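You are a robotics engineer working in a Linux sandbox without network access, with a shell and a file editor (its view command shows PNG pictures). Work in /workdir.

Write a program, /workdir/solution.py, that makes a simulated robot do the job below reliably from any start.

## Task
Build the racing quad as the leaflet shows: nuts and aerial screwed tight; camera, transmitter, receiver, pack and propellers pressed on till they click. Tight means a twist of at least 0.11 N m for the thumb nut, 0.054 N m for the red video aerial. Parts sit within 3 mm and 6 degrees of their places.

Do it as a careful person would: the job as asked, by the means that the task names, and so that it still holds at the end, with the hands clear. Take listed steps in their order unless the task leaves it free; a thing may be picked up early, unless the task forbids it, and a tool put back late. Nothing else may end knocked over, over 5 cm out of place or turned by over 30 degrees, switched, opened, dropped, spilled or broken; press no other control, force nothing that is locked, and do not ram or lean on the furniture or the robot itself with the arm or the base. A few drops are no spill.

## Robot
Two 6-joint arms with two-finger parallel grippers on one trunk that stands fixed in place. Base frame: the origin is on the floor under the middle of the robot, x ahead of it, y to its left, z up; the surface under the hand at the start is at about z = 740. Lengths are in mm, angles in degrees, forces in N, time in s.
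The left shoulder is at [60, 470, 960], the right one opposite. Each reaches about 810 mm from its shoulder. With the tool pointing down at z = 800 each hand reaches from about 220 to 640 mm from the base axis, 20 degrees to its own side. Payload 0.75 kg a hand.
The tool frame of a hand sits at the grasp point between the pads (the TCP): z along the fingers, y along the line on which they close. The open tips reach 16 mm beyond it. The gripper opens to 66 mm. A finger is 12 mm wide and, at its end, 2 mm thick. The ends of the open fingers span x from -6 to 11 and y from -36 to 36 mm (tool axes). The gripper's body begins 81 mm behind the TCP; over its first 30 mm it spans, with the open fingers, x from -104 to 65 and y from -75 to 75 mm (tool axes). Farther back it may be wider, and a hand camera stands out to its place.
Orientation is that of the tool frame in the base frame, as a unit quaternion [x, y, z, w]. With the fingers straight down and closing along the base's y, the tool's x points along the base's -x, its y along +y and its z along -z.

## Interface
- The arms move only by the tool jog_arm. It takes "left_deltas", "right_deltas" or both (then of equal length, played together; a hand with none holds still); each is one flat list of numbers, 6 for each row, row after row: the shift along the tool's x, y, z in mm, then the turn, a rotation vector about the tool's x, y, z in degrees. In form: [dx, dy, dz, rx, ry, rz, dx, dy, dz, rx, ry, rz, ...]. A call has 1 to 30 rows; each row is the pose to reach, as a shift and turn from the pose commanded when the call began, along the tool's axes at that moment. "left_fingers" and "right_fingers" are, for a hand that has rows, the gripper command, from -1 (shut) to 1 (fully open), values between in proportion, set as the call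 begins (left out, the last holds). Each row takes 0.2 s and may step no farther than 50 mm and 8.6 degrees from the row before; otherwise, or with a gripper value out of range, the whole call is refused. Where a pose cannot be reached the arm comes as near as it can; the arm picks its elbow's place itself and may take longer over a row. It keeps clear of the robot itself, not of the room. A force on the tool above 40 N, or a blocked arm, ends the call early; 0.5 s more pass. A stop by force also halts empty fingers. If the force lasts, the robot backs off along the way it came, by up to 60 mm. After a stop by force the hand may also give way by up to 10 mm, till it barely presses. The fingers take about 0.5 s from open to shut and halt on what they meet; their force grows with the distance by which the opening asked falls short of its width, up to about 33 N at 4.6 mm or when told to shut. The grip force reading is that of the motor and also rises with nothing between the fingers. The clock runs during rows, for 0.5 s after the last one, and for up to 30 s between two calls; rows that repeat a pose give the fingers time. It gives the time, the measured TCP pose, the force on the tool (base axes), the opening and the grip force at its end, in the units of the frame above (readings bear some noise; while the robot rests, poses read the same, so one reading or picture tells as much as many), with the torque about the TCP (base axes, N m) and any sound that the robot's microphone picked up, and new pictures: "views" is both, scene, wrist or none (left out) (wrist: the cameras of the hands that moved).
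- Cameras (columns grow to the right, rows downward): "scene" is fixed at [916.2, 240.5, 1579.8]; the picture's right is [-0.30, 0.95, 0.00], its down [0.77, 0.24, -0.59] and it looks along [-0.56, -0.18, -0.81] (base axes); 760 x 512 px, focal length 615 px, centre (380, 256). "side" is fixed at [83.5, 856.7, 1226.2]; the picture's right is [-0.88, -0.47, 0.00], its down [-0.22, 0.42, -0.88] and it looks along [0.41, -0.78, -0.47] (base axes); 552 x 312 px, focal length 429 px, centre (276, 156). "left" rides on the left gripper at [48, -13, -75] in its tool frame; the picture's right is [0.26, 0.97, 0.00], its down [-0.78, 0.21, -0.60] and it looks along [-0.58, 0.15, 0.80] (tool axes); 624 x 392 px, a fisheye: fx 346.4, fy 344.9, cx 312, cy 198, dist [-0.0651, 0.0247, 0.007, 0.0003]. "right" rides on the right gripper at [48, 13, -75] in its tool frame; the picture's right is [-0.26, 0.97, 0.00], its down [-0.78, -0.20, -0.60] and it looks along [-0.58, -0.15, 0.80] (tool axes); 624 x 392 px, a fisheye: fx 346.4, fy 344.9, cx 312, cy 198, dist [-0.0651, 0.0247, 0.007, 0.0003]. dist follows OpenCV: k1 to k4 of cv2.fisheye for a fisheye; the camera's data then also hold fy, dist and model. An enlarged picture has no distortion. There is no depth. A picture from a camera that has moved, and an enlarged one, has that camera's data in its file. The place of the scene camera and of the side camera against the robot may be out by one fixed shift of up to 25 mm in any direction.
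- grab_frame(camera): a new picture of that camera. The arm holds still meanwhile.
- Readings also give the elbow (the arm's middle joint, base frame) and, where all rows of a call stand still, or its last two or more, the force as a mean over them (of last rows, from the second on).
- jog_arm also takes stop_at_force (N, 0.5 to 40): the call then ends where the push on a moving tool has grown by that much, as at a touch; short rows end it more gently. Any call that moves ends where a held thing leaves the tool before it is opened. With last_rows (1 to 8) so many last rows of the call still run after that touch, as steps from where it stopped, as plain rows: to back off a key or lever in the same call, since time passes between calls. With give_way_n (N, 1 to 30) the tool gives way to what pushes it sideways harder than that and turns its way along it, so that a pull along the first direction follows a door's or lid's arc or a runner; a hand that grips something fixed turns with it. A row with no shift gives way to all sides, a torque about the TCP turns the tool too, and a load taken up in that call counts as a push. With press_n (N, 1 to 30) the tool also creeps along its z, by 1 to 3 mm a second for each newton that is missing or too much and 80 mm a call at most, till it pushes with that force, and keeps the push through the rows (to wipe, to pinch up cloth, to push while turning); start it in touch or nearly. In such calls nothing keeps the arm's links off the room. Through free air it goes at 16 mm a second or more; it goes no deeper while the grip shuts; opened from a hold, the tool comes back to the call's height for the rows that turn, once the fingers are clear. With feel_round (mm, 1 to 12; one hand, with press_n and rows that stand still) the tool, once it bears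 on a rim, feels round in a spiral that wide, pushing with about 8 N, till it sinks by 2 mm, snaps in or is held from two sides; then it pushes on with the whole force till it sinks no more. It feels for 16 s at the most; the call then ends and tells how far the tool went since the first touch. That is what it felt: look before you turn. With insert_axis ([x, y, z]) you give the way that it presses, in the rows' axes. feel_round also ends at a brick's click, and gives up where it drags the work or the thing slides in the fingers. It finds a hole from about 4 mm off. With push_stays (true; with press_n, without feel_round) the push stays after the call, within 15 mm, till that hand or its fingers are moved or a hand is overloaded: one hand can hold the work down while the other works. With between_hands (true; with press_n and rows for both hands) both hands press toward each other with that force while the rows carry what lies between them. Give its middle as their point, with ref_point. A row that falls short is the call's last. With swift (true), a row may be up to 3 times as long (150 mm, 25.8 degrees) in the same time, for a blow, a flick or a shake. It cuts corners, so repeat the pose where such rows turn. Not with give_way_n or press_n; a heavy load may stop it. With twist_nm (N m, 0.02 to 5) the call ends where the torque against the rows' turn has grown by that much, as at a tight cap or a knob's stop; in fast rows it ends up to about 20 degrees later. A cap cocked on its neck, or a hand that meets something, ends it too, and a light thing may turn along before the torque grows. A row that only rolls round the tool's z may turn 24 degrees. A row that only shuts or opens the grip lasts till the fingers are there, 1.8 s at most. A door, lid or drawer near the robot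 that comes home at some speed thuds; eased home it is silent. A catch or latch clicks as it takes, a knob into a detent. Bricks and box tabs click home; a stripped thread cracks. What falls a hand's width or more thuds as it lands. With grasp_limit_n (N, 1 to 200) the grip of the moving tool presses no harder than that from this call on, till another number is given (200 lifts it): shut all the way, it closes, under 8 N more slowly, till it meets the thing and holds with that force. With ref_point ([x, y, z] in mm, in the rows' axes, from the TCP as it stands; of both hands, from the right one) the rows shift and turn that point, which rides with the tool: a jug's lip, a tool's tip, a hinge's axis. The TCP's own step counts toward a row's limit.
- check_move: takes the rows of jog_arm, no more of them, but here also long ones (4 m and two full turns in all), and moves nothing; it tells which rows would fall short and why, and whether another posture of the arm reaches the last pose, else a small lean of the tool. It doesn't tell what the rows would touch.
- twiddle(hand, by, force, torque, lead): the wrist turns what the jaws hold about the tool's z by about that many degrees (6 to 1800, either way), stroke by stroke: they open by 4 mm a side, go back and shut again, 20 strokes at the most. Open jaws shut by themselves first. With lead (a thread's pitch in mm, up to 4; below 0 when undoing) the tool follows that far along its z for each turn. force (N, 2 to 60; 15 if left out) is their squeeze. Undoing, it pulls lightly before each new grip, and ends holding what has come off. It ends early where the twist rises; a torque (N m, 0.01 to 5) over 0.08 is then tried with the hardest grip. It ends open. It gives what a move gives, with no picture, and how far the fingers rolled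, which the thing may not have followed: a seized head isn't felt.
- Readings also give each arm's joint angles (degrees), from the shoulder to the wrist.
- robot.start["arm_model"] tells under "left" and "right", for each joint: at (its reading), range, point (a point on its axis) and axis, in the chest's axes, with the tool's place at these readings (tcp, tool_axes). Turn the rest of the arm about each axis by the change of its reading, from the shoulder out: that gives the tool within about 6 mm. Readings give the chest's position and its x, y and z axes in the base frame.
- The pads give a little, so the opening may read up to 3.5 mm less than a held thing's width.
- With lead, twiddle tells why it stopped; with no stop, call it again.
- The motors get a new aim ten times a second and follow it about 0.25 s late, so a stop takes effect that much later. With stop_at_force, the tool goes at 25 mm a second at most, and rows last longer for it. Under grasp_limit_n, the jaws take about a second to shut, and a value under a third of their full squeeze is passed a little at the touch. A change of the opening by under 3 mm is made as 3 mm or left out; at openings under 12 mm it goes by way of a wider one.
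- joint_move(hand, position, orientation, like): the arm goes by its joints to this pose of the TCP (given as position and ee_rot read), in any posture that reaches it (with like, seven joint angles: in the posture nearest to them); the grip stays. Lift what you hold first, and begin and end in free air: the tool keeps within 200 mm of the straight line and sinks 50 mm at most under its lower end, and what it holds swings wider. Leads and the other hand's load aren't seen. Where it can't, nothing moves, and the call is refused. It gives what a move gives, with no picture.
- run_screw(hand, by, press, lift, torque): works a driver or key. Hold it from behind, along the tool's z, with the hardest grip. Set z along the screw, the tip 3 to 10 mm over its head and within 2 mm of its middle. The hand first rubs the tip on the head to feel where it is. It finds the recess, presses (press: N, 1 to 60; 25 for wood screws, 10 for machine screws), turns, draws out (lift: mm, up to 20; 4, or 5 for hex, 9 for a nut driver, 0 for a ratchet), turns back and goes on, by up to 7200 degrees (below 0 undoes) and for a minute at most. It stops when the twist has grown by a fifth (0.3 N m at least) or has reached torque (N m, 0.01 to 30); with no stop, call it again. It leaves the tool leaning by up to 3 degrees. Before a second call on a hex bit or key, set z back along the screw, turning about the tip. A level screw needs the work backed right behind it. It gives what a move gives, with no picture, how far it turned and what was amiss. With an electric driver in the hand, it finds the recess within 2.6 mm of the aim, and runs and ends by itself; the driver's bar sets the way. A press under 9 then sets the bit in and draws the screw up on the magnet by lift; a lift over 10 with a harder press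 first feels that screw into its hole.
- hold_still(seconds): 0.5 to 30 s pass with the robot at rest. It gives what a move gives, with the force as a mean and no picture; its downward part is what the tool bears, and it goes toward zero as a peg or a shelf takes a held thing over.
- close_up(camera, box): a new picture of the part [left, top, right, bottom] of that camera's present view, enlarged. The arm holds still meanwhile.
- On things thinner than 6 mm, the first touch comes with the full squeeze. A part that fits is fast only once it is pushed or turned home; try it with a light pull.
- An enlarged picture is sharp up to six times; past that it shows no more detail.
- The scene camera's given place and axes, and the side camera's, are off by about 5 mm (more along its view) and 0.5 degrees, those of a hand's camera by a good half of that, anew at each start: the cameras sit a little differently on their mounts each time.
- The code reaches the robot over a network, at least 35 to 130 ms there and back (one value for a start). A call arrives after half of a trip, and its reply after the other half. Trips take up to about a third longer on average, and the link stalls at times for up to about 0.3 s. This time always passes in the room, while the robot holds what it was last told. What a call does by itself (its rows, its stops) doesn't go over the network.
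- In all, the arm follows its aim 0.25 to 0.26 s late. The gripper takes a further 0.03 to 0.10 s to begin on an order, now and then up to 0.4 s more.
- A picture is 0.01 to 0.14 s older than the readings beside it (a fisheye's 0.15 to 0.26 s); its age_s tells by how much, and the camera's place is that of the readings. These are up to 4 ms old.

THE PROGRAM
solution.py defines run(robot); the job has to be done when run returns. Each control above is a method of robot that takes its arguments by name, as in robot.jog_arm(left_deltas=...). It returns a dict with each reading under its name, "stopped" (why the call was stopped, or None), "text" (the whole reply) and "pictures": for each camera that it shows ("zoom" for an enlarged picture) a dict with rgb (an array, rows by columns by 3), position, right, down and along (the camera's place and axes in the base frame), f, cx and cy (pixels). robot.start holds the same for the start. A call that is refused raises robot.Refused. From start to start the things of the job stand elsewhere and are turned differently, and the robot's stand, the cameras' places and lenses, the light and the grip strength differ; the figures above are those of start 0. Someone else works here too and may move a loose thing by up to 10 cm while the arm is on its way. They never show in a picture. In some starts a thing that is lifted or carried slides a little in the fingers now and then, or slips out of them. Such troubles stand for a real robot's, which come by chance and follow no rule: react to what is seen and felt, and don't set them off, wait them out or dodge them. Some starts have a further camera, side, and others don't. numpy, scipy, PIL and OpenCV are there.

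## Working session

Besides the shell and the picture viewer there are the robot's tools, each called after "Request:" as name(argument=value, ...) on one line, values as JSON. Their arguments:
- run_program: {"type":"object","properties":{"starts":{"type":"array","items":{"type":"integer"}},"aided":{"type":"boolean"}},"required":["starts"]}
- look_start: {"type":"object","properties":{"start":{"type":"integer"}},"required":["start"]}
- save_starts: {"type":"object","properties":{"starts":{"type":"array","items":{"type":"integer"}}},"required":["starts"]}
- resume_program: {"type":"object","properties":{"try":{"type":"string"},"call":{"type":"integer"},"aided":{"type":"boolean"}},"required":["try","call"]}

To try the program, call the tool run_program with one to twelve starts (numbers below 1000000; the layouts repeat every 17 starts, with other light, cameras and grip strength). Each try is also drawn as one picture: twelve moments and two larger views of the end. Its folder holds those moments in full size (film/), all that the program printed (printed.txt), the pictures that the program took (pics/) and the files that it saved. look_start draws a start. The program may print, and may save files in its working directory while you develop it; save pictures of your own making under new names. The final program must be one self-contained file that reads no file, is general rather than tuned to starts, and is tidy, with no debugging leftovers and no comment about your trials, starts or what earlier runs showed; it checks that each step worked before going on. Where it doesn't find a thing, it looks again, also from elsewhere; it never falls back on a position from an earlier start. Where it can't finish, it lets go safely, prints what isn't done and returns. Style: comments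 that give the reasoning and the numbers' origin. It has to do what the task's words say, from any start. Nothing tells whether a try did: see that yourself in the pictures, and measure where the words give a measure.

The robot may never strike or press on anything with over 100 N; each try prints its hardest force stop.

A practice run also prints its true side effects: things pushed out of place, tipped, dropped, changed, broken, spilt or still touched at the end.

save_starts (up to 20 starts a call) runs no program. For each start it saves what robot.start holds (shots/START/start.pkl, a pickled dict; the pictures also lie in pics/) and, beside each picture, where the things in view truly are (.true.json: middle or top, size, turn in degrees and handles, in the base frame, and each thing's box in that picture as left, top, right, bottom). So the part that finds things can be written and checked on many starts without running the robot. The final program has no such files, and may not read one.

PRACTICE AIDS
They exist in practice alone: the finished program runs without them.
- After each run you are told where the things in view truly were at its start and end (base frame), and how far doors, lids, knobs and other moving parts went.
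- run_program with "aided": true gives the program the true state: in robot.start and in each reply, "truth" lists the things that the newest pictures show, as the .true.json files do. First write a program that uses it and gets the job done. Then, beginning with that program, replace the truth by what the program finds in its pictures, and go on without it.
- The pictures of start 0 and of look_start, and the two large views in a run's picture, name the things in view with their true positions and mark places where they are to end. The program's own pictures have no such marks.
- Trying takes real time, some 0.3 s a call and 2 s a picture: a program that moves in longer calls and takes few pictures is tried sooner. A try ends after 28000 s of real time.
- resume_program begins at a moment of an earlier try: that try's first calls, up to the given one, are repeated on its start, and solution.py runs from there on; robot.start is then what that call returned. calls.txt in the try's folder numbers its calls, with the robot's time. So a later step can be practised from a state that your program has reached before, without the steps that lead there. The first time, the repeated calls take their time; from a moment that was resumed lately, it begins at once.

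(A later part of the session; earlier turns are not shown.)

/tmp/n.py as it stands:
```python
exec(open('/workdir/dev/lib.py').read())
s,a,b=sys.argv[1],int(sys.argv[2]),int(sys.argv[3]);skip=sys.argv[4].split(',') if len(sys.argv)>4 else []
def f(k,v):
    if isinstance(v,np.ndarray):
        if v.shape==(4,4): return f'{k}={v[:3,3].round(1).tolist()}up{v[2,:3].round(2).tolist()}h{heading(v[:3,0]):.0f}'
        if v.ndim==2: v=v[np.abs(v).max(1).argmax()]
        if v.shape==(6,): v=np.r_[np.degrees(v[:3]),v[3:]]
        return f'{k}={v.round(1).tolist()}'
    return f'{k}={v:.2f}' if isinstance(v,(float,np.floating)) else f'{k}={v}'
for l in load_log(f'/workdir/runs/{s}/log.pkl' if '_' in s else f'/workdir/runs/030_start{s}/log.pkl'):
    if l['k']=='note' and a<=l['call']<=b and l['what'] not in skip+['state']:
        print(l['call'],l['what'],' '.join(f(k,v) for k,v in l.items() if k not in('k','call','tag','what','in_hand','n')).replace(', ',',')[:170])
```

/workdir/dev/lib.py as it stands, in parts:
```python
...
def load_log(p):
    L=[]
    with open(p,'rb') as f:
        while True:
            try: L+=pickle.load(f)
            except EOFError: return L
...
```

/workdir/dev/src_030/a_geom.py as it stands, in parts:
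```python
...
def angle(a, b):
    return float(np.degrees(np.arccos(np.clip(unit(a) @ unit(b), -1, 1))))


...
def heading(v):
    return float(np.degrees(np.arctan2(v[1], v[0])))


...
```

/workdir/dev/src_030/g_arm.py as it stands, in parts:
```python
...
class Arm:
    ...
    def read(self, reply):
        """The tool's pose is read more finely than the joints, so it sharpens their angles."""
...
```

```bash
cd /workdir && sed -n 75,326p src/h_find.py; grep -n "def transmitter" -A14 src/c_models.py; python3 /tmp/n.py 61 340 412 snap | grep -v "^.* press" | head -40; python3 dev/show.py 030_start61 p 341 350 352 357 359 371
```

```text
                         for name in COLOURS])[shape.face_colours]
        faces = np.nonzero(shape.face_normals @ up > -0.1)[0]
        faces = faces[~shape.hides((shape.face_points + 0.5 * shape.face_normals)[faces], 900 * up)]
        facing = shape.edge_normals @ up
        edges = np.nonzero((np.abs(shape.edge_along @ up) < 0.5) & np.where(
            shape.edge_sharp | shape.edge_printed, facing.max(0) > 0.4, facing[0] * facing[1] <= 0))[0][:200]
        edges = edges[~shape.hides(shape.edge_points[edges], 900 * up)][:70]
        # Each colour and each way of the edges is a group, and every group has to be borne out.
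        patches = [faces[hues[faces] == hue] for hue in np.unique(hues[faces])]
        shares = np.sqrt([len(patch) for patch in patches])
        patches = [patch[:int(50 * share / shares.sum()) + 1] for patch, share in zip(patches, shares)]
        faces = np.concatenate(patches)
        lengthwise = np.abs(shape.edge_along[edges] @ rest[0, :3]) > 0.7
        groups = np.r_[hues[faces], -1 - lengthwise]
        members = groups[:, None] == np.unique(groups)
        return dict(points=np.r_[shape.face_points[faces], shape.edge_points[edges]],
                    hues=np.r_[hues[faces], np.full(len(edges), -1)],
                    ways=np.r_[np.zeros((len(faces), 3)), shape.edge_along[edges]],
                    means=(members / members.sum(0) / 255).astype(np.float32), shares=members.sum(0) / len(groups))


class Volume:
    """For a box over the table: how far the pictures agree on each colour and on level edges."""

    STEP = np.array([2.0, 2.0, 3.0])

    def __init__(self, pictures, low, high, on_mat, others, top):
        self.low = np.r_[low, TABLE + 3]
        self.size = ((np.r_[high, top] - self.low) / self.STEP).astype(int) + 1
        nx, ny, nz = self.size
        maps = [self._maps(picture, on_mat, others) for picture in pictures]
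        Picture.forget()
        self.cells = np.zeros((nz, ny, nx, len(HUES) + WAYS + 2), np.uint8)
        for k in range(nz):
            total = np.zeros(self.cells.shape[1:], np.float32)
            for picture, layers in zip(pictures, maps):
                self._add(total, picture, layers, self.low + (0, 0, k * self.STEP[2]))
            self.cells[k] = 255 * total / (total[..., -1:] + 12)
        self.strides = np.array(self.cells.strides[2::-1])

    @staticmethod
    def _oddness(rgb, mat, wood, blur):
        """How much each pixel differs from the ground around it, be that mat or wood."""
        tone, odd = np.log(rgb + 0.03), np.ones(mat.shape, np.float32)
        for ground in (g for g in (mat, wood) if g.sum() > 50):
            around = np.median(tone[ground][::7], axis=0)
            for tolerance in (0.3, 0.12, 0):
                off = tone - around
                miss = np.abs(off.mean(2)) + 3 * off.std(2)
                plain = (ground & (miss < tolerance)).astype(np.float32)
                around = around + cv2.blur(off * plain[..., None], (blur, blur)) \
                    / (cv2.blur(plain, (blur, blur)) + 0.02)[..., None]
            odd[ground] = np.clip(miss / 0.15 - 0.6, 0, 1)[ground]
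        return odd

    def _maps(self, picture, on_mat, others):
        """At half size: the colours, the edges, the bare mat, and last what each pixel counts."""
        pixels = np.dstack(np.meshgrid(*(np.arange(0, n, 2, np.float32) for n in picture.size)))
        rays, hsv = picture.rays(pixels), picture.colour_at(pixels)
        reach = (picture.camera[2, 3] - MAT) / np.maximum(-rays[..., 2], 0.05)
        scale = picture.f / np.percentile(reach, 25)
        seen = (picture.open_view(others)[::2, ::2] > 0) & (rays[..., 2] < -0.05)
        floor = picture.on_level(pixels, MAT)
        mat = on_mat(floor)
        near = (floor[..., :2] > self.low[:2] - 10).all(-1) & (likeness(hsv, COLOUR_INDEX["wood"]) > 0.1)
        odd = self._oddness(picture.balanced[::2, ::2], seen & mat, seen & ~mat & near, int(40 * scale))
        maps = [likeness(hsv, COLOUR_INDEX[name]) * (odd if name in ("cream", "white", "wood") else 1) for name in HUES[:-1]]
        maps.append(odd)
        spread = np.ones((int(1.2 * scale) | 1,) * 2, np.uint8)
        for k in range(WAYS):
            way = rot(Z, k * 180 / WAYS)[:, 0] @ picture.camera[:3, :3]
            along = unit(way[:2] - way[2] * (pixels - picture.middle) / picture.f)
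            strength = picture.edge_strength(pixels, along[..., ::-1] * (-1, 1), 1.0 if scale < 3 else 2.0) ** 2
            maps.append(cv2.dilate((strength / (strength + 0.12 ** 2)).astype(np.float32), spread))
        maps += [mat * (1 - odd), np.ones_like(odd)]
        worth = seen * np.minimum(picture.f / reach / 1.6, 1) ** 2 * unit(rays)[..., 2] ** 2
        maps = (np.dstack(maps) * (255 * worth)[..., None]).astype(np.uint8)
        return [np.ascontiguousarray(maps[..., k:k + 4]) for k in range(0, maps.shape[2], 4)]

    def _add(self, total, picture, layers, origin):
        """Add a picture to one level, as far as 330 mm from under its camera."""
        eye = picture.camera[:3, 3]
        (x0, y0), (x1, y1) = (np.clip((eye[:2] + d - origin[:2]) // self.STEP[:2], 0, self.size[:2]).astype(int)
                              for d in (-330, 330))
        if x0 == x1 or y0 == y1:
            return
        lens = np.array([[picture.f, 0, picture.middle[0]], [0, picture.f, picture.middle[1]], [0, 0, 2]])
        H = lens @ picture.camera[:3, :3].T @ np.c_[self.STEP * X, self.STEP * Y, origin + self.STEP * (x0, y0, 0) - eye]
        for k, layer in enumerate(layers):
            total[y0:y1, x0:x1, 4 * k:4 * k + 4] += cv2.warpPerspective(
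                layer, H, (x1 - x0, y1 - y0), flags=cv2.INTER_LINEAR | cv2.WARP_INVERSE_MAP)

    def level(self, z, channel):
        """The x, y of a level's cells, and what one channel holds there (0 to 1)."""
        places = self.low[:2] + self.STEP[:2] * np.dstack(np.meshgrid(*(np.arange(n) for n in self.size[:2])))
        return places, self.cells[self._level(z), :, :, channel] / 255

    def _level(self, z):
        return int(np.clip(round((z - self.low[2]) / self.STEP[2]), 0, self.size[2] - 1))

    def _index(self, template, T):
        """Where the template's points lie in the cells, for each of these poses."""
        cells = np.rint((apply(T, template["points"]) - self.low) / self.STEP).astype(int)
        cells[..., 2] = np.clip(cells[..., 2], 0, self.size[2] - 1)
        ways = template["ways"] @ np.swapaxes(T[..., :3, :3], -1, -2)
        ways = np.rint(np.arctan2(ways[..., 1], ways[..., 0]) * WAYS / np.pi).astype(int) % WAYS
        return cells @ self.strides + np.where(template["hues"] < 0, len(HUES) + ways, template["hues"])

    def _score(self, template, index):
        return np.exp(np.log(self.cells.take(index, mode="clip") @ template["means"] + 0.02) @ template["shares"])

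    def _sweep(self, kind, rest, template, patch, hue, floor):
        """The best try of all turns and heights that put a colour of the part on a patch of cells."""
        told = template["points"][template["hues"] == hue]
        told = told if len(told) else template["points"]
        x, y, z = apply(rest, told[np.linalg.norm(told - told.mean(0), axis=1).argmin()])
        period = 360 if rest[2, 2] < 0.99 else 360 / kind.turns if kind.turns else 1
        turned = pose(spin(2, np.arange(0, period, min(15, 500 / kind.shape.radius)))) @ shift(-x, -y, 0) @ rest
        tries = []
        for ground in np.arange(TABLE, floor + 1, 4.5):
            shown = self.cells[self._level(ground + z), patch[:, 1], patch[:, 0], hue]
            cells = patch[shown >= 0.4 * shown.max()]
            T = shift(*self.low[:2], ground) @ turned
            scores = self._score(template, (cells @ self.strides[:2])[:, None, None] + self._index(template, T))
            cell, k = np.unravel_index(scores.argmax(), scores.shape)
            tries.append((scores.max(), shift(*cells[cell] * self.STEP[:2], 0) @ T[k], template))
        return max(tries, key=lambda one: one[0])

    def climb(self, kind, T, template):
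        """Better a try by random steps that shrink."""
        rng = np.random.default_rng(0)
        for size in (1, 1, 0.8, 0.6, 0.4):
            steps = size * rng.normal(size=(120, 6)) * (0.1, 0.1, 0.08, 1.5, 1.5, 2)
            centre = apply(T, kind.balance)
            turns = Rotation.from_rotvec(steps[:, :3]).as_matrix()
            scores = self._score(template, self._index(template, pose(turns, centre + steps[:, 3:] - turns @ centre) @ T))
            best = np.argsort(-scores)[:10]
            step = steps[best].mean(0)
            T = shift(step[3:]) @ about(centre, exp_rot(step[:3])) @ T
        return scores[best].mean(), T

    def _patches(self, hue, top):
        """The cells within 13 mm of each peak of a colour below a height, strongest first."""
        levels = self.cells[:self._level(top) + 1, :, :, hue].astype(np.float32)
        shown = np.max([cv2.GaussianBlur(level, (0, 0), 1.2) - 0.8 * cv2.blur(level, (31, 31)) for level in levels], 0)
        around = np.argwhere(np.hypot(*np.mgrid[-7:8, -7:8]) < 6.6) - 7
        for _ in range(30):
            _, value, _, peak = cv2.minMaxLoc(shown)
            if value < 35:
                return
            cv2.circle(shown, peak, 6, 0, -1)
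            yield np.clip(peak + around, 0, self.size[:2] - 1)

    def guesses(self, kind, count, hue, floor):
        """For so many of the likeliest places up to a floor, the best score and pose for each way of lying."""
        patches = self._patches(hue, floor - 4 + kind.shape.vertices[:, 2].max())
        places = [sorted((self._sweep(kind, *pair, patch, hue, floor) for pair in zip(kind.rests, kind.templates)),
                         key=lambda one: -one[0]) for patch in patches]
        kept = []
        for tries in sorted(places, key=lambda tries: -tries[0][0]):
            if len(kept) < count and all(kind.apart(tries[0][1], other[0][1]) > 12 for other in kept):
                kept.append([one for one in tries if one[0] > 0.75 * tries[0][0]])
        return [sorted((self.climb(kind, *one[1:]) for one in tries), key=lambda one: -one[0]) for tries in kept]


def best_views(pictures, shape, T, count=4):
    """The pictures that show most of a thing, and largest."""
    points = apply(T, shape.face_points[:30])
    worth = [p.shows(points).mean() * min(p.f / norm(points.mean(0) - p.camera[:3, 3]), 5) for p in pictures]
    return [pictures[i] for i in np.argsort(worth)[::-1][:count] if worth[i] > 0.3 * max(worth)]


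def overlaps(shape, T, others):
    """Whether a thing would reach well into one of the others."""
    points = shape.face_points[:150] - 1.5 * shape.face_normals[:150]
    points = apply(T, points[shape.depth(points) < -1])
    return any((other.depth(apply(inv(at), points)) < -0.7).mean() > 0.05 for other, at in others)


def nearby(shape, T, others, reach=80):
    centre = apply(T, shape.centre)
    return [(other, at) for other, at in others if norm(apply(at, other.centre) - centre) < reach + other.radius]


def best_fit(kind, guesses, pictures, others, thorough=False):
    """The best fit from these guesses at one place, if there is a likely one."""
    near = nearby(kind.shape, guesses[0], others)
    pictures = best_views(pictures, kind.shape, guesses[0])

    def worth(found):
        # The more edges a pose explains, the better; and a part seldom lies on its back.
        quality = found.quality + 0.02 * np.trunc(1.25 * found.T[2, 2]) - overlaps(kind.shape, found.T, near)
        return (quality - 0.3) * found.length ** 0.7

    def fitted(T, reach):
        found = fit(kind.shape, T, pictures, belief(8, 3), reach, near, 300)
        found.T = max((found.T @ like for like in kind.likes), key=lambda T: round(T[2, 2], 3))
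        return found

    best = max((fitted(T, 4) for T in guesses), key=worth)
    for _ in range(2 if thorough else 1):
        if best.quality > 0.33:
            best = max([best] + [fitted(best.T @ alias, 3) for alias in kind.aliases], key=worth)
    return best if best.quality > kind.least and worth(best) > 0 else None


def find_all(kinds, pictures, low, high, on_mat, others):
    """Pairs of kind and fit for as many of these parts as the pictures show within a box.

    Large parts come first and are then masked, since they smear their colour far around.
    The last pass looks at whatever is left over, for parts that hide their telltale colour.
    """
    found, others, wanted = [], list(others), list(kinds)
    for least, hue in ((25, None), (0, None), (0, None), (0, HUES.index("any"))):
        now = collections.Counter(kind for kind in wanted if kind.shape.radius > least)
        if not now:
            continue
        volume = Volume(pictures, low, high, on_mat, others, MAT + (81 if AERIAL in now else 51))
        guesses, fits = {kind: volume.guesses(kind, count + 3, hue or kind.telltale, MAT + 9)
                         for kind, count in now.items()}, []
        del volume
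        for kind, places in guesses.items():
            enough = max([0.3] + [0.65 * tries[0][0] for tries in places])
            fits += [(kind, best_fit(kind, [T for _, T in tries[:4]], pictures, others))
                     for tries in places if tries[0][0] > enough]
        for kind, one in sorted((pair for pair in fits if pair[1]), key=lambda pair: -pair[1].quality):
            if kind in wanted and not overlaps(kind.shape, one.T, nearby(kind.shape, one.T, others)):
                wanted.remove(kind)
                found.append((kind, one))
                others.append((kind.shape, one.T))
    return found


def find_fallen(kind, T, pictures, on_mat, others):
    """The fit of a part that fell from this pose and may lie on other things, or None.

    Nothing is masked now, so there are more false guesses; those inside known things are left out.
    """
    centre = apply(T, kind.balance)
    reach = kind.shape.radius + 90
    volume = Volume(pictures, centre[:2] - reach, centre[:2] + reach, on_mat, [], MAT + 130)
    places = [[at for _, at in tries[:3]] for tries in volume.guesses(kind, 12, kind.telltale, MAT + 50)]
    # It may also have come straight down, and then it can lean on anything.
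    template = kind.template(pose(T[:3, :3]))
    falls = [volume.climb(kind, about(centre - fall * Z, rot(*tip)) @ shift(0, 0, -fall) @ T, template)
             for fall in np.arange(0, centre[2] - MAT, 7) for tip in ((X, 0), (X, 18), (X, -18), (Y, 18), (Y, -18))]
    places += [[at] for _, at in sorted(falls, key=lambda one: -one[0])[:5]]
    fits = [best_fit(kind, guesses, pictures, others) for guesses in places
            if not any(shape is kind.shape and kind.apart(guesses[0], at) < 10 for shape, at in others)]
    return max(filter(None, fits), key=lambda found: (found.quality - 0.3) * found.length ** 0.7, default=None)


73:def transmitter():
74-    return Shape([
75-        Solid("steel", rect(-11.1, 11.1, -12, 12), 0, 13.9, bevel=0.5),
76-        Solid("gold", disc(4.3, SOCKET, 0, 6), 13.9, 17.8), rod("gold", 2.9, 17.8, 25.4, SOCKET),
77-        rod("gold", 2.9, 25.4, 27, SOCKET, top=1.9)
78-    ] + [Solid("steel", rect(-10, -3.4, y - 0.7, y + 0.7), 13.9, 16.5, faint=True)
79-         for y in (-10.3, -6.5, -2.2, 2.2, 6.5, 10.3)], 0.8)
80-
81-
82-def top_plate():
83-    return Shape([
84-        Solid("white", rect(-63.2, 62.2, -28.1, 28.1, 5), 0, 3, side="pale"),
85-        Solid("orange", rect(-54, -46, -4, 4), 3, 8, bevel=0.6), Mark("any", rect(44.2, 56, -7.9, 7.9, 3), 3)
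86-    ] + [Solid("orange", rect(x, x + 2.5, -9.2, 9.2), 3, 9, bevel=0.6) for x in (-34.2, 39.7)]
87-        + [Solid("orange", rect(-20, 28, s * 17.6, s * 20.6), 3, 11.9, bevel=0.6) for s in (-1, 1)]
341 hover q=0.52 off=[-0.1,-0.1,-0.1,0.3,-0.8,-0.2]
343 grip width=4.20 expected=5.80 high=0.34
345 weigh q=0.60 T=[367.1,140.7,781.6]up[0.01,0.04,1.0]h-138 kind=transmitter
348 weigh q=0.53 T=[554.9,100.5,799.5]up[0.03,0.02,1.0]h-2 kind=transmitter
352 weigh q=0.69 T=[549.4,100.5,762.0]up[-0.11,0.1,0.99]h5 kind=transmitter
352 aim misses=[-2.8,1.9,-8.2] tries=0
357 weigh q=0.65 T=[552.7,100.0,766.7]up[-0.01,0.01,1.0]h0 kind=transmitter
357 aim misses=[-0.3,0.5,-1.3] tries=1
359 weigh q=0.64 T=[553.0,100.0,759.8]up[-0.02,0.03,1.0]h0 kind=transmitter
359 engage misses=[-0.2,0.3,2.4] force=[-0.7,1.0,1.5]
367 weigh q=0.62 T=[554.5,99.9,758.9]up[-0.02,0.05,1.0]h1 kind=transmitter
373 check q=0.46 misses=[4.2,0.5,6.8] turn=16.28 tilt=13.58
377 sight q=0.71 off=[0.0,-0.1,-0.0,0.0,0.0,-0.1]
383 leg kind=transmitter seat=True side=left cost=10.75 direct=True
385 hover q=0.49 off=[0.0,0.0,0.1,0.2,-0.1,-0.2]
389 grip width=4.20 expected=5.80 high=0.43
391 weigh q=0.68 T=[558.0,99.7,793.9]up[0.35,-0.09,0.93]h12 kind=transmitter
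393 weigh q=0.67 T=[551.8,101.1,799.3]up[0.02,0.03,1.0]h-3 kind=transmitter
399 weigh q=0.64 T=[560.7,96.4,764.7]up[0.18,-0.11,0.98]h3 kind=transmitter
399 aim misses=[8.5,-4.1,-3.8] tries=0
402 weigh q=0.61 T=[557.1,101.0,786.9]up[0.4,-0.07,0.91]h9 kind=transmitter
411 sight q=0.64 off=[0.2,-0.0,-0.0,0.2,-0.2,-0.1]Traceback (most recent call last):
  File "/workdir/dev/show.py", line 18, in <module>
    if a and a[0]=='p': sheet(R,[int(x) for x in a[1:]],min(3,len(a)-1),420 if len(a)>3 else 624)
                        ~~~~~^^^^^^^^^^^^^^^^^^^^^^^^^^^^^^^^^^^^^^^^^^^^^^^^^^^^^^^^^^^^^^^^^^^^
  File "/workdir/dev/show.py", line 15, in sheet
    def sheet(R,ns,cols=3,size=400,**k): mont([overlay(R,n,size,**k) for n in ns],'pics/m.png',cols,1)
                                               ~~~~~~~^^^^^^^^^^^^^^
  File "/workdir/dev/show.py", line 11, in overlay
    p=R.pic(n);l=next(l for l in R.pics if l['n']==n);items=[]
  File "<string>", line 34, in pic
StopIteration
```

```bash
cd /workdir && echo 55; python3 /tmp/n.py 55 348 463 press | head -50; echo 53; python3 /tmp/n.py 53 1359 1470 press | head -40; echo 56; python3 /tmp/n.py 56 40 1030 press,weigh,hover,down,aim | cut -c1-110 | head -130
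```

```text
55
348 check q=0.70 misses=[0.0,-0.1,0.3] turn=0.13 tilt=0.06
354 leg kind=flight controller seat=True side=left cost=1.28 direct=True
357 hover q=0.84 off=[0.0,0.0,0.2,-0.2,0.3,0.3]
361 grip width=41.20 expected=42.20 high=0.28
363 weigh q=0.80 T=[560.4,378.0,782.9]up[-0.01,0.03,1.0]h106 kind=flight controller
370 sight q=0.66 off=[-0.0,-0.1,0.1,-0.0,-0.1,0.1]
387 fallen q=0.64 T=[472.5,50.3,758.5]up[-0.0,-0.49,0.87]h36
394 noplan kind=flight controller
398 leg kind=top plate seat=False side=left cost=0.15 direct=True
401 hover q=0.81 off=[-0.1,-0.1,-0.1,-0.1,0.1,0.1]
405 grip width=39.90 expected=41.20 high=-0.29
407 weigh q=0.73 T=[337.9,175.6,782.0]up[-0.01,0.0,1.0]h1 kind=top plate
409 weigh q=0.73 T=[338.2,175.2,771.4]up[0.0,0.02,1.0]h-3 kind=top plate
416 sight q=0.68 off=[0.0,-0.0,0.0,-0.0,0.1,-0.1]
422 noplan kind=flight controller
426 leg kind=top plate seat=False side=left cost=0.15 direct=True
428 hover q=0.79 off=[-0.1,-0.1,-0.0,-0.0,-0.0,0.1]
430 grip width=39.90 expected=41.20 high=0.50
432 weigh q=0.73 T=[339.3,175.6,781.8]up[-0.0,-0.0,1.0]h0 kind=top plate
434 weigh q=0.73 T=[339.3,173.4,772.0]up[0.01,0.01,1.0]h-3 kind=top plate
441 sight q=0.67 off=[-0.0,-0.0,-0.0,-0.0,0.0,0.0]
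447 noplan kind=flight controller
451 leg kind=top plate seat=False side=left cost=0.15 direct=True
453 hover q=0.79 off=[-0.1,-0.1,-0.0,-0.1,-0.0,0.1]
455 grip width=39.90 expected=41.20 high=-0.88
457 weigh q=0.72 T=[337.1,175.3,781.7]up[-0.01,0.0,1.0]h-0 kind=top plate
459 weigh q=0.72 T=[337.1,175.4,771.9]up[0.0,0.02,1.0]h-3 kind=top plate
53
1359 push clicks=4 due=4
1364 sight q=0.64 off=[0.1,-0.5,0.1,0.2,-1.2,-0.7]
1369 leg kind=purple propeller seat=True side=right cost=4.07 direct=False
1372 hover q=0.85 off=[-0.0,-0.0,0.2,0.2,0.0,0.2]
1374 grip width=11.80 expected=12.80 high=0.08
1376 weigh q=0.82 T=[404.2,-311.5,792.3]up[-0.01,0.01,1.0]h-179 kind=purple propeller
1384 sight q=0.63 off=[-0.0,-0.2,-0.0,0.2,-0.0,-0.7]
1399 noplan kind=purple propeller
1403 leg kind=purple propeller seat=False side=right cost=0.14 direct=True
1405 hover q=0.85 off=[-0.1,-0.0,0.1,-0.0,0.1,0.2]
1409 grip width=11.80 expected=12.80 high=-0.99
1411 weigh q=0.79 T=[447.1,-310.7,790.3]up[-0.02,0.02,1.0]h-177 kind=purple propeller
1414 weigh q=0.78 T=[432.2,-175.4,776.6]up[-0.06,0.01,1.0]h8 kind=purple propeller
1422 sight q=0.63 off=[0.0,-0.0,0.0,0.0,-0.0,-0.1]
1427 noplan kind=purple propeller
1431 leg kind=green propeller seat=False side=right cost=0.15 direct=True
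1433 hover q=0.83 off=[0.1,0.0,-0.0,0.0,0.0,0.3]
1435 grip width=11.80 expected=12.80 high=-0.71
1437 weigh q=0.81 T=[361.4,-311.5,792.4]up[-0.0,0.0,1.0]h-180 kind=green propeller
1440 weigh q=0.87 T=[396.9,-175.1,772.9]up[-0.02,0.0,1.0]h-3 kind=green propeller
1448 sight q=0.63 off=[0.0,-0.0,0.0,0.0,-0.0,-0.0]
1453 noplan kind=purple propeller
1457 leg kind=green propeller seat=False side=right cost=0.16 direct=True
1459 hover q=0.86 off=[0.0,0.1,0.0,-0.0,0.0,0.3]
1461 grip width=11.80 expected=12.80 high=-0.87
1463 weigh q=0.82 T=[320.8,-310.5,792.5]up[0.01,0.0,1.0]h-180 kind=green propeller
1466 weigh q=0.86 T=[481.7,-175.2,778.5]up[-0.0,0.03,1.0]h17 kind=green propeller
56
101 leg kind=transmitter seat=False side=left cost=0.55 direct=True
105 grip width=22.70 expected=24.00 high=-0.17
118 leg kind=receiver seat=False side=right cost=3.60 direct=True
123 grip width=21.40 expected=22.00 high=-0.90
134 leg kind=thumb nut seat=False side=left cost=6.43 direct=True
141 grip width=12.60 expected=13.80 high=-0.59
154 leg kind=motor arm seat=True side=left cost=3.78 direct=True
158 grip width=11.80 expected=13.10 high=-0.48
172 sight q=0.28 off=[-0.4,-0.3,-0.2,0.7,-0.1,-0.6]
189 fallen q=0.64 T=[398.6,-62.0,757.9]up[0.3,0.49,-0.82]h82
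193 noplan kind=motor arm
197 leg kind=pack seat=False side=right cost=0.15 direct=True
201 grip width=33.30 expected=34.00 high=1.03
212 sight q=0.30 off=[0.3,-0.5,0.2,-0.3,0.5,-0.3]
216 noplan kind=motor arm
220 leg kind=pack seat=False side=right cost=0.15 direct=True
225 grip width=33.30 expected=34.00 high=-0.53
236 sight q=0.30 off=[-0.0,-0.3,0.3,-0.1,0.4,0.1]
240 leg kind=motor arm seat=True side=left cost=35.75 direct=False
247 grip width=2.70 expected=24.10 high=-2.47
253 sight q=0.29 off=[-0.5,-0.1,0.3,-0.1,0.5,0.3]
257 leg kind=motor arm seat=True side=left cost=19.57 direct=False
267 sight q=0.27 off=[0.0,-0.1,0.4,-0.1,0.2,0.5]
271 leg kind=motor arm seat=True side=right cost=13.37 direct=False
277 grip width=29.60 expected=24.10 high=0.41
278 pull force=[1.3,4.5,-1.3] width=27.80 caught=False
285 sight q=0.26 off=[-0.1,-0.3,0.8,-0.6,0.4,0.5]
309 fallen q=0.52 T=[360.0,-50.0,756.3]up[0.2,-0.98,-0.01]h53
313 leg kind=motor arm seat=True side=left cost=11.83 direct=False
318 grip width=22.70 expected=24.10 high=-0.23
330 sight q=0.20 off=[-0.2,0.1,-0.0,0.0,0.6,0.6]
334 leg kind=motor arm seat=True side=right cost=1.02 direct=True
341 grip width=11.80 expected=13.10 high=0.32
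353 engage misses=[-0.1,-0.5,18.7] force=[0.1,0.0,1.2]
361 check q=0.75 misses=[0.6,-0.1,1.2] turn=0.57 tilt=0.34
366 leg kind=motor arm seat=True side=left cost=0.71 direct=True
372 grip width=11.80 expected=13.10 high=-1.02
384 sight q=0.25 off=[0.7,0.7,0.1,0.2,0.0,0.7]
388 leg kind=motor arm seat=True side=left cost=3.17 direct=True
394 grip width=11.80 expected=13.10 high=0.48
409 engage misses=[-0.1,-0.6,34.3] force=[-0.4,0.7,4.9]
413 engage misses=[-0.4,0.9,19.8] force=[-0.2,2.0,1.0]
425 check q=0.66 misses=[1.1,-1.1,9.5] turn=6.31 tilt=6.19
429 sight q=0.25 off=[-0.1,-0.7,0.2,0.3,-0.0,0.1]
433 leg kind=motor arm seat=True side=left cost=3.25 direct=True
439 grip width=11.80 expected=13.10 high=-1.08
449 engage misses=[-0.1,1.1,20.3] force=[0.8,-0.6,0.2]
461 check q=0.72 misses=[1.2,-0.3,9.6] turn=6.32 tilt=6.32
465 sight q=0.23 off=[-0.0,0.1,0.2,0.2,0.3,0.5]
469 leg kind=motor arm seat=True side=left cost=3.26 direct=True
474 grip width=11.80 expected=13.10 high=0.44
503 engage misses=[0.1,0.6,26.5] force=[0.8,-0.9,1.7]
507 engage misses=[-0.2,0.3,21.3] force=[0.0,-0.3,0.0]
519 check q=0.65 misses=[1.9,-1.8,9.4] turn=5.66 tilt=5.66
523 sight q=0.25 off=[-1.1,0.1,0.2,0.3,0.1,-0.4]
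527 leg kind=motor arm seat=True side=left cost=3.25 direct=True
531 grip width=11.80 expected=13.10 high=-1.49
563 engage misses=[-0.0,1.3,34.1] force=[-2.4,2.3,4.5]
567 engage misses=[0.3,-0.1,23.8] force=[0.6,-0.6,1.5]
579 check q=0.68 misses=[-4.4,-4.8,8.9] turn=8.08 tilt=5.84
583 sight q=0.25 off=[0.2,-0.3,0.1,0.3,0.1,0.4]
587 leg kind=motor arm seat=True side=left cost=3.27 direct=True
593 grip width=11.80 expected=13.10 high=-2.00
608 engage misses=[0.4,0.5,35.5] force=[-0.1,0.6,5.2]
615 engage misses=[0.6,0.5,35.1] force=[-0.5,1.5,4.1]
622 engage misses=[-1.2,0.3,33.3] force=[0.4,2.4,5.2]
635 sight q=0.22 off=[-0.1,0.0,0.3,0.2,0.1,0.4]
639 leg kind=motor arm seat=True side=left cost=2.95 direct=True
643 grip width=11.80 expected=13.10 high=-0.12
654 engage misses=[2.1,-0.4,28.4] force=[-0.2,-0.2,3.9]
659 engage misses=[-0.1,-1.8,30.7] force=[-1.1,0.2,2.6]
664 engage misses=[0.2,-2.2,34.0] force=[0.2,0.0,3.6]
670 engage misses=[0.9,0.3,33.5] force=[-0.7,0.3,4.1]
677 engage misses=[0.6,-0.6,33.6] force=[-0.6,0.5,4.3]
689 sight q=0.23 off=[-0.2,-0.3,0.4,-0.3,0.1,0.3]
693 leg kind=motor arm seat=True side=left cost=3.78 direct=False
698 grip width=11.80 expected=13.10 high=1.00
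709 sight q=0.23 off=[-0.2,-0.4,-0.1,0.0,-0.2,-0.2]
713 leg kind=motor arm seat=True side=left cost=3.78 direct=False
717 grip width=11.80 expected=13.10 high=-0.56
728 sight q=0.23 off=[-0.5,-0.5,-0.0,0.1,-0.1,-0.4]
732 leg kind=motor arm seat=True side=left cost=3.78 direct=False
736 grip width=11.80 expected=13.10 high=0.41
747 sight q=0.23 off=[-0.0,-0.4,-0.6,0.2,-0.4,-0.4]
751 leg kind=motor arm seat=True side=left cost=3.78 direct=False
755 grip width=11.80 expected=13.10 high=-0.08
765 sight q=0.22 off=[-0.4,-0.4,-0.1,-0.1,-0.1,-0.0]
779 leg kind=motor arm seat=True side=left cost=3.78 direct=False
783 grip width=11.80 expected=13.10 high=0.60
794 sight q=0.23 off=[-0.1,-0.5,-0.4,0.1,-0.5,-0.5]
798 leg kind=motor arm seat=True side=left cost=3.78 direct=False
804 grip width=11.80 expected=13.10 high=0.00
815 sight q=0.23 off=[0.3,-0.3,-1.2,-0.1,-0.3,-0.1]
819 leg kind=motor arm seat=True side=left cost=3.78 direct=False
823 grip width=11.80 expected=13.10 high=-0.88
834 sight q=0.23 off=[-0.0,-0.4,-0.4,0.2,-0.4,-0.5]
838 leg kind=motor arm seat=True side=left cost=3.78 direct=False
842 grip width=11.80 expected=13.10 high=-0.85
853 sight q=0.23 off=[-0.3,-0.5,-0.2,0.1,-0.2,-0.4]
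857 leg kind=motor arm seat=True side=left cost=3.78 direct=False
861 grip width=11.80 expected=13.10 high=-0.07
871 sight q=0.22 off=[-0.4,-0.4,0.0,-0.1,-0.1,-0.1]
885 leg kind=motor arm seat=True side=left cost=3.78 direct=False
889 grip width=11.80 expected=13.10 high=0.21
900 sight q=0.22 off=[-0.7,-0.5,-0.8,0.3,-0.3,-0.7]
904 leg kind=motor arm seat=True side=left cost=3.78 direct=False
908 grip width=11.80 expected=13.10 high=-0.20
919 sight q=0.22 off=[-0.1,-0.5,-0.5,0.1,-0.3,-0.4]
923 leg kind=motor arm seat=True side=left cost=3.78 direct=False
927 grip width=11.80 expected=13.10 high=0.07
938 sight q=0.23 off=[-0.0,-0.5,-0.4,0.1,-0.3,-0.4]
942 leg kind=motor arm seat=True side=left cost=3.78 direct=False
946 grip width=11.80 expected=13.10 high=0.21
957 sight q=0.23 off=[-0.1,-0.4,-0.3,0.1,-0.2,-0.3]
961 leg kind=motor arm seat=True side=left cost=3.78 direct=False
965 grip width=11.80 expected=13.10 high=0.15
976 sight q=0.23 off=[-0.5,-0.5,-0.4,0.2,-0.2,-0.6]
980 leg kind=motor arm seat=True side=left cost=3.78 direct=False
984 grip width=11.80 expected=13.10 high=0.48
995 sight q=0.23 off=[-0.4,-0.5,-0.3,0.1,-0.3,-0.6]
999 leg kind=motor arm seat=True side=left cost=3.78 direct=False
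1003 grip width=11.80 expected=13.10 high=0.13
1014 sight q=0.23 off=[-0.1,-0.5,-0.2,0.1,-0.3,-0.4]
1018 leg kind=motor arm seat=True side=left cost=3.78 direct=False
1022 grip width=11.80 expected=13.10 high=0.32
```

```bash
cd /workdir && cat > /tmp/s.py <<'E'
exec(open('/workdir/dev/lib.py').read())
for s in sys.argv[1:]:
    L=load_log(f'/workdir/runs/030_start{s}/log.pkl')
    print(s,[(l['call'],l['things'][0][1][:3,3].round(1).tolist(),round(heading(l['things'][0][1][:3,0]),1),round(angle(l['things'][0][1][:3,2],Z),1)) for l in L if l['k']=='note' and l['what']=='state'][::3][:5])
E
python3 /tmp/s.py 56 67 61 55 53 64; python3 /tmp/n.py 67 607 1200 press,weigh,hover,down,aim,turn | cut -c1-120 | head -50; grep -n "def base_plate" -A22 src/c_models.py
```

```text
56 [(95, [480.1, 39.9, 757.5], -0.1, 0.2), (1029, [480.1, 39.9, 757.5], -0.1, 0.2)]
67 [(46, [480.0, 40.0, 757.5], -0.1, 0.1), (193, [479.9, 40.3, 758.0], -0.2, 0.2), (297, [480.5, 39.9, 758.4], -0.1, 0.1), (484, [480.3, 40.1, 757.8], 0.1, 0.2), (1636, [487.0, 37.8, 753.6], 2.7, 3.2)]
61 [(46, [480.3, 99.7, 756.8], 0.0, 0.4), (165, [479.8, 100.5, 757.9], -0.3, 0.2), (284, [480.8, 99.6, 758.2], 0.1, 0.2)]
55 [(95, [440.0, -0.1, 757.4], -0.2, 0.3), (211, [439.8, 0.5, 757.7], 0.0, 0.2), (348, [439.7, 0.7, 757.9], 0.0, 0.1)]
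53 [(46, [440.1, -0.0, 757.4], -0.1, 0.2), (139, [440.0, 0.2, 757.9], 0.1, 0.1), (274, [439.7, 0.0, 758.0], 0.0, 0.1), (465, [439.7, 0.0, 757.9], 0.0, 0.1), (713, [439.8, -0.3, 758.1], -1.8, 0.4)]
64 [(95, [480.1, -40.1, 757.6], -0.0, 0.2), (201, [480.1, -39.8, 758.0], 0.0, 0.1), (305, [480.4, -40.2, 758.2], -0.7, 0.2), (683, [480.0, -40.3, 758.3], -1.1, 0.2), (931, [479.9, -40.2, 758.0], -2.5, 0.4)]
611 sight q=0.79 off=[-0.3,-0.3,0.4,-0.8,-1.0,-0.2]
615 leg kind=thumb nut seat=True side=left cost=0.18 direct=True
619 grip width=12.20 expected=13.80 high=-0.58
628 engage misses=[1.1,-1.0,7.4] force=[-0.4,-0.2,9.7]
633 engage misses=[1.3,-1.0,7.3] force=[-1.6,1.2,9.0]
640 engage misses=[1.6,-1.3,7.2] force=[-0.3,-0.2,7.8]
645 engage misses=[0.9,-0.7,7.0] force=[0.6,0.0,9.5]
654 engage misses=[1.2,-1.8,6.9] force=[-2.0,1.8,9.9]
656 stroke side=left lean=0.17 degrees=315
672 sight q=0.83 off=[0.3,0.5,-0.1,0.1,-0.1,0.0]
676 check q=0.15 misses=[-1.2,0.5,-2.4] turn=0.63 tilt=0.63
680 sight q=0.83 off=[0.2,-0.1,0.1,-0.0,0.1,-0.4]
704 fallen q=0.70 T=[442.0,57.6,796.2]up[0.15,-0.99,0.01]h69
708 leg kind=thumb nut seat=True side=left cost=15.27 direct=False
715 grip width=12.20 expected=13.80 high=-0.69
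726 sight q=0.82 off=[0.1,0.3,0.0,0.1,-0.1,-0.2]
730 leg kind=thumb nut seat=True side=right cost=12.09 direct=False
737 grip width=12.20 expected=13.80 high=0.48
749 sight q=0.78 off=[-0.2,-0.5,-0.1,-0.2,-0.0,0.4]
753 leg kind=thumb nut seat=True side=left cost=1.80 direct=True
759 grip width=12.20 expected=13.80 high=-0.29
771 engage misses=[0.7,0.3,3.0] force=[0.6,-0.6,1.4]
773 stroke side=left lean=0.16 degrees=315
811 stroke side=left lean=0.00 degrees=90
878 sight q=0.80 off=[-0.6,-0.1,0.2,0.7,0.0,0.1]
882 check q=0.86 misses=[0.9,0.0,0.1] turn=0.18 tilt=0.32
882 stroke side=left lean=0.00 degrees=90
941 sight q=0.79 off=[-0.1,-0.1,0.9,-0.4,0.1,-0.2]
945 check q=0.86 misses=[1.1,0.8,0.1] turn=0.00 tilt=0.23
945 stroke side=left lean=0.00 degrees=90
1006 sight q=0.80 off=[0.0,-0.1,0.5,0.3,0.0,-0.2]
1010 check q=0.85 misses=[0.9,0.4,-1.9] turn=0.00 tilt=0.25
1014 sight q=0.80 off=[0.6,0.3,-0.1,0.4,-0.2,-0.4]
1018 stroke side=left lean=0.00 degrees=90
1035 sight q=0.60 off=[2.1,0.6,0.5,2.0,-0.9,-1.3]
1039 check q=0.70 misses=[10.2,-4.7,0.4] turn=0.00 tilt=3.02
1043 sight q=0.37 off=[8.0,4.2,-2.8,5.3,-2.8,-2.1]
1067 fallen q=0.81 T=[425.7,58.4,790.0]up[-0.0,-0.01,1.0]h4
1071 leg kind=thumb nut seat=True side=left cost=1.09 direct=True
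1078 grip width=12.60 expected=13.80 high=-1.36
1136 engage misses=[-2.3,5.5,-0.6] force=[-8.6,9.4,19.2]
1142 engage misses=[-1.1,6.1,-0.5] force=[-7.8,9.2,18.4]
1149 engage misses=[-2.3,6.0,-0.4] force=[-9.1,10.5,20.9]
1156 engage misses=[-2.1,6.1,-0.3] force=[-10.5,10.8,22.0]
18:def base_plate():
19-    """The base plate in its wooden jig; z = 0 is the plate's top."""
20-    items = [Solid("carbon", rect(-82.5, 88.5, -27.1, 27.1, 5), -3, 0),
21-             Solid("carbon", rect(-35.2, 35.2, -35.2, 35.2, 5), -3, 0), Mark("any", disc(6.9), 0)]
22-    for s in (-1, 1):
23-        items += [Mark("any", rect(s * 36.2, s * 48.2, -6.9, 6.9, 3), 0),
24-                  Solid("wood", rect(-10, 10, s * 35.7, s * 43.7), -9, 0)]
25-    items += [Solid("wood", rect(x, x + 8, -12, 12), -9, 0) for x in (-91, 89)]
26-    for sx, sy in SIGNS:
27-        items += pin(1.85, 0, 27, sx * STACK, sy * STACK) + pin(1.85, 0, 9, sx * PEG, sy * PEG)
28-        x, y = sx * POST_X, sy * POST_Y
29-        items += [rod("red", 3, 0, POST_TOP, x, y)] + pin(2, POST_TOP, 41, x, y)
30-        for middle, a, b, high in ((NOSE_SEAT, 10, 10, 6), (TAIL_SEAT, 11.35, 12.35, 7)):
31-            x, y = middle + sx * a, sy * b
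32-            items += [Solid("orange", rect(x, x + sx * 2.4, y - sy * 4.4, y + sy * 2.4), 0, high),
33-                      Solid("orange", rect(x - sx * 4.4, x + sx * 2.4, y, y + sy * 2.4), 0, high)]
34-    return Shape(items, 1.5)
35-
36-
37-def motor_arm():
38-    """x runs from the inner hole to the motor; the foot under the motor reaches the mat."""
39-    return Shape([
40-        Solid("white", rect(-7.5, MOTOR, -6.55, 6.55, 2), 0, 5, side="pale"),
```

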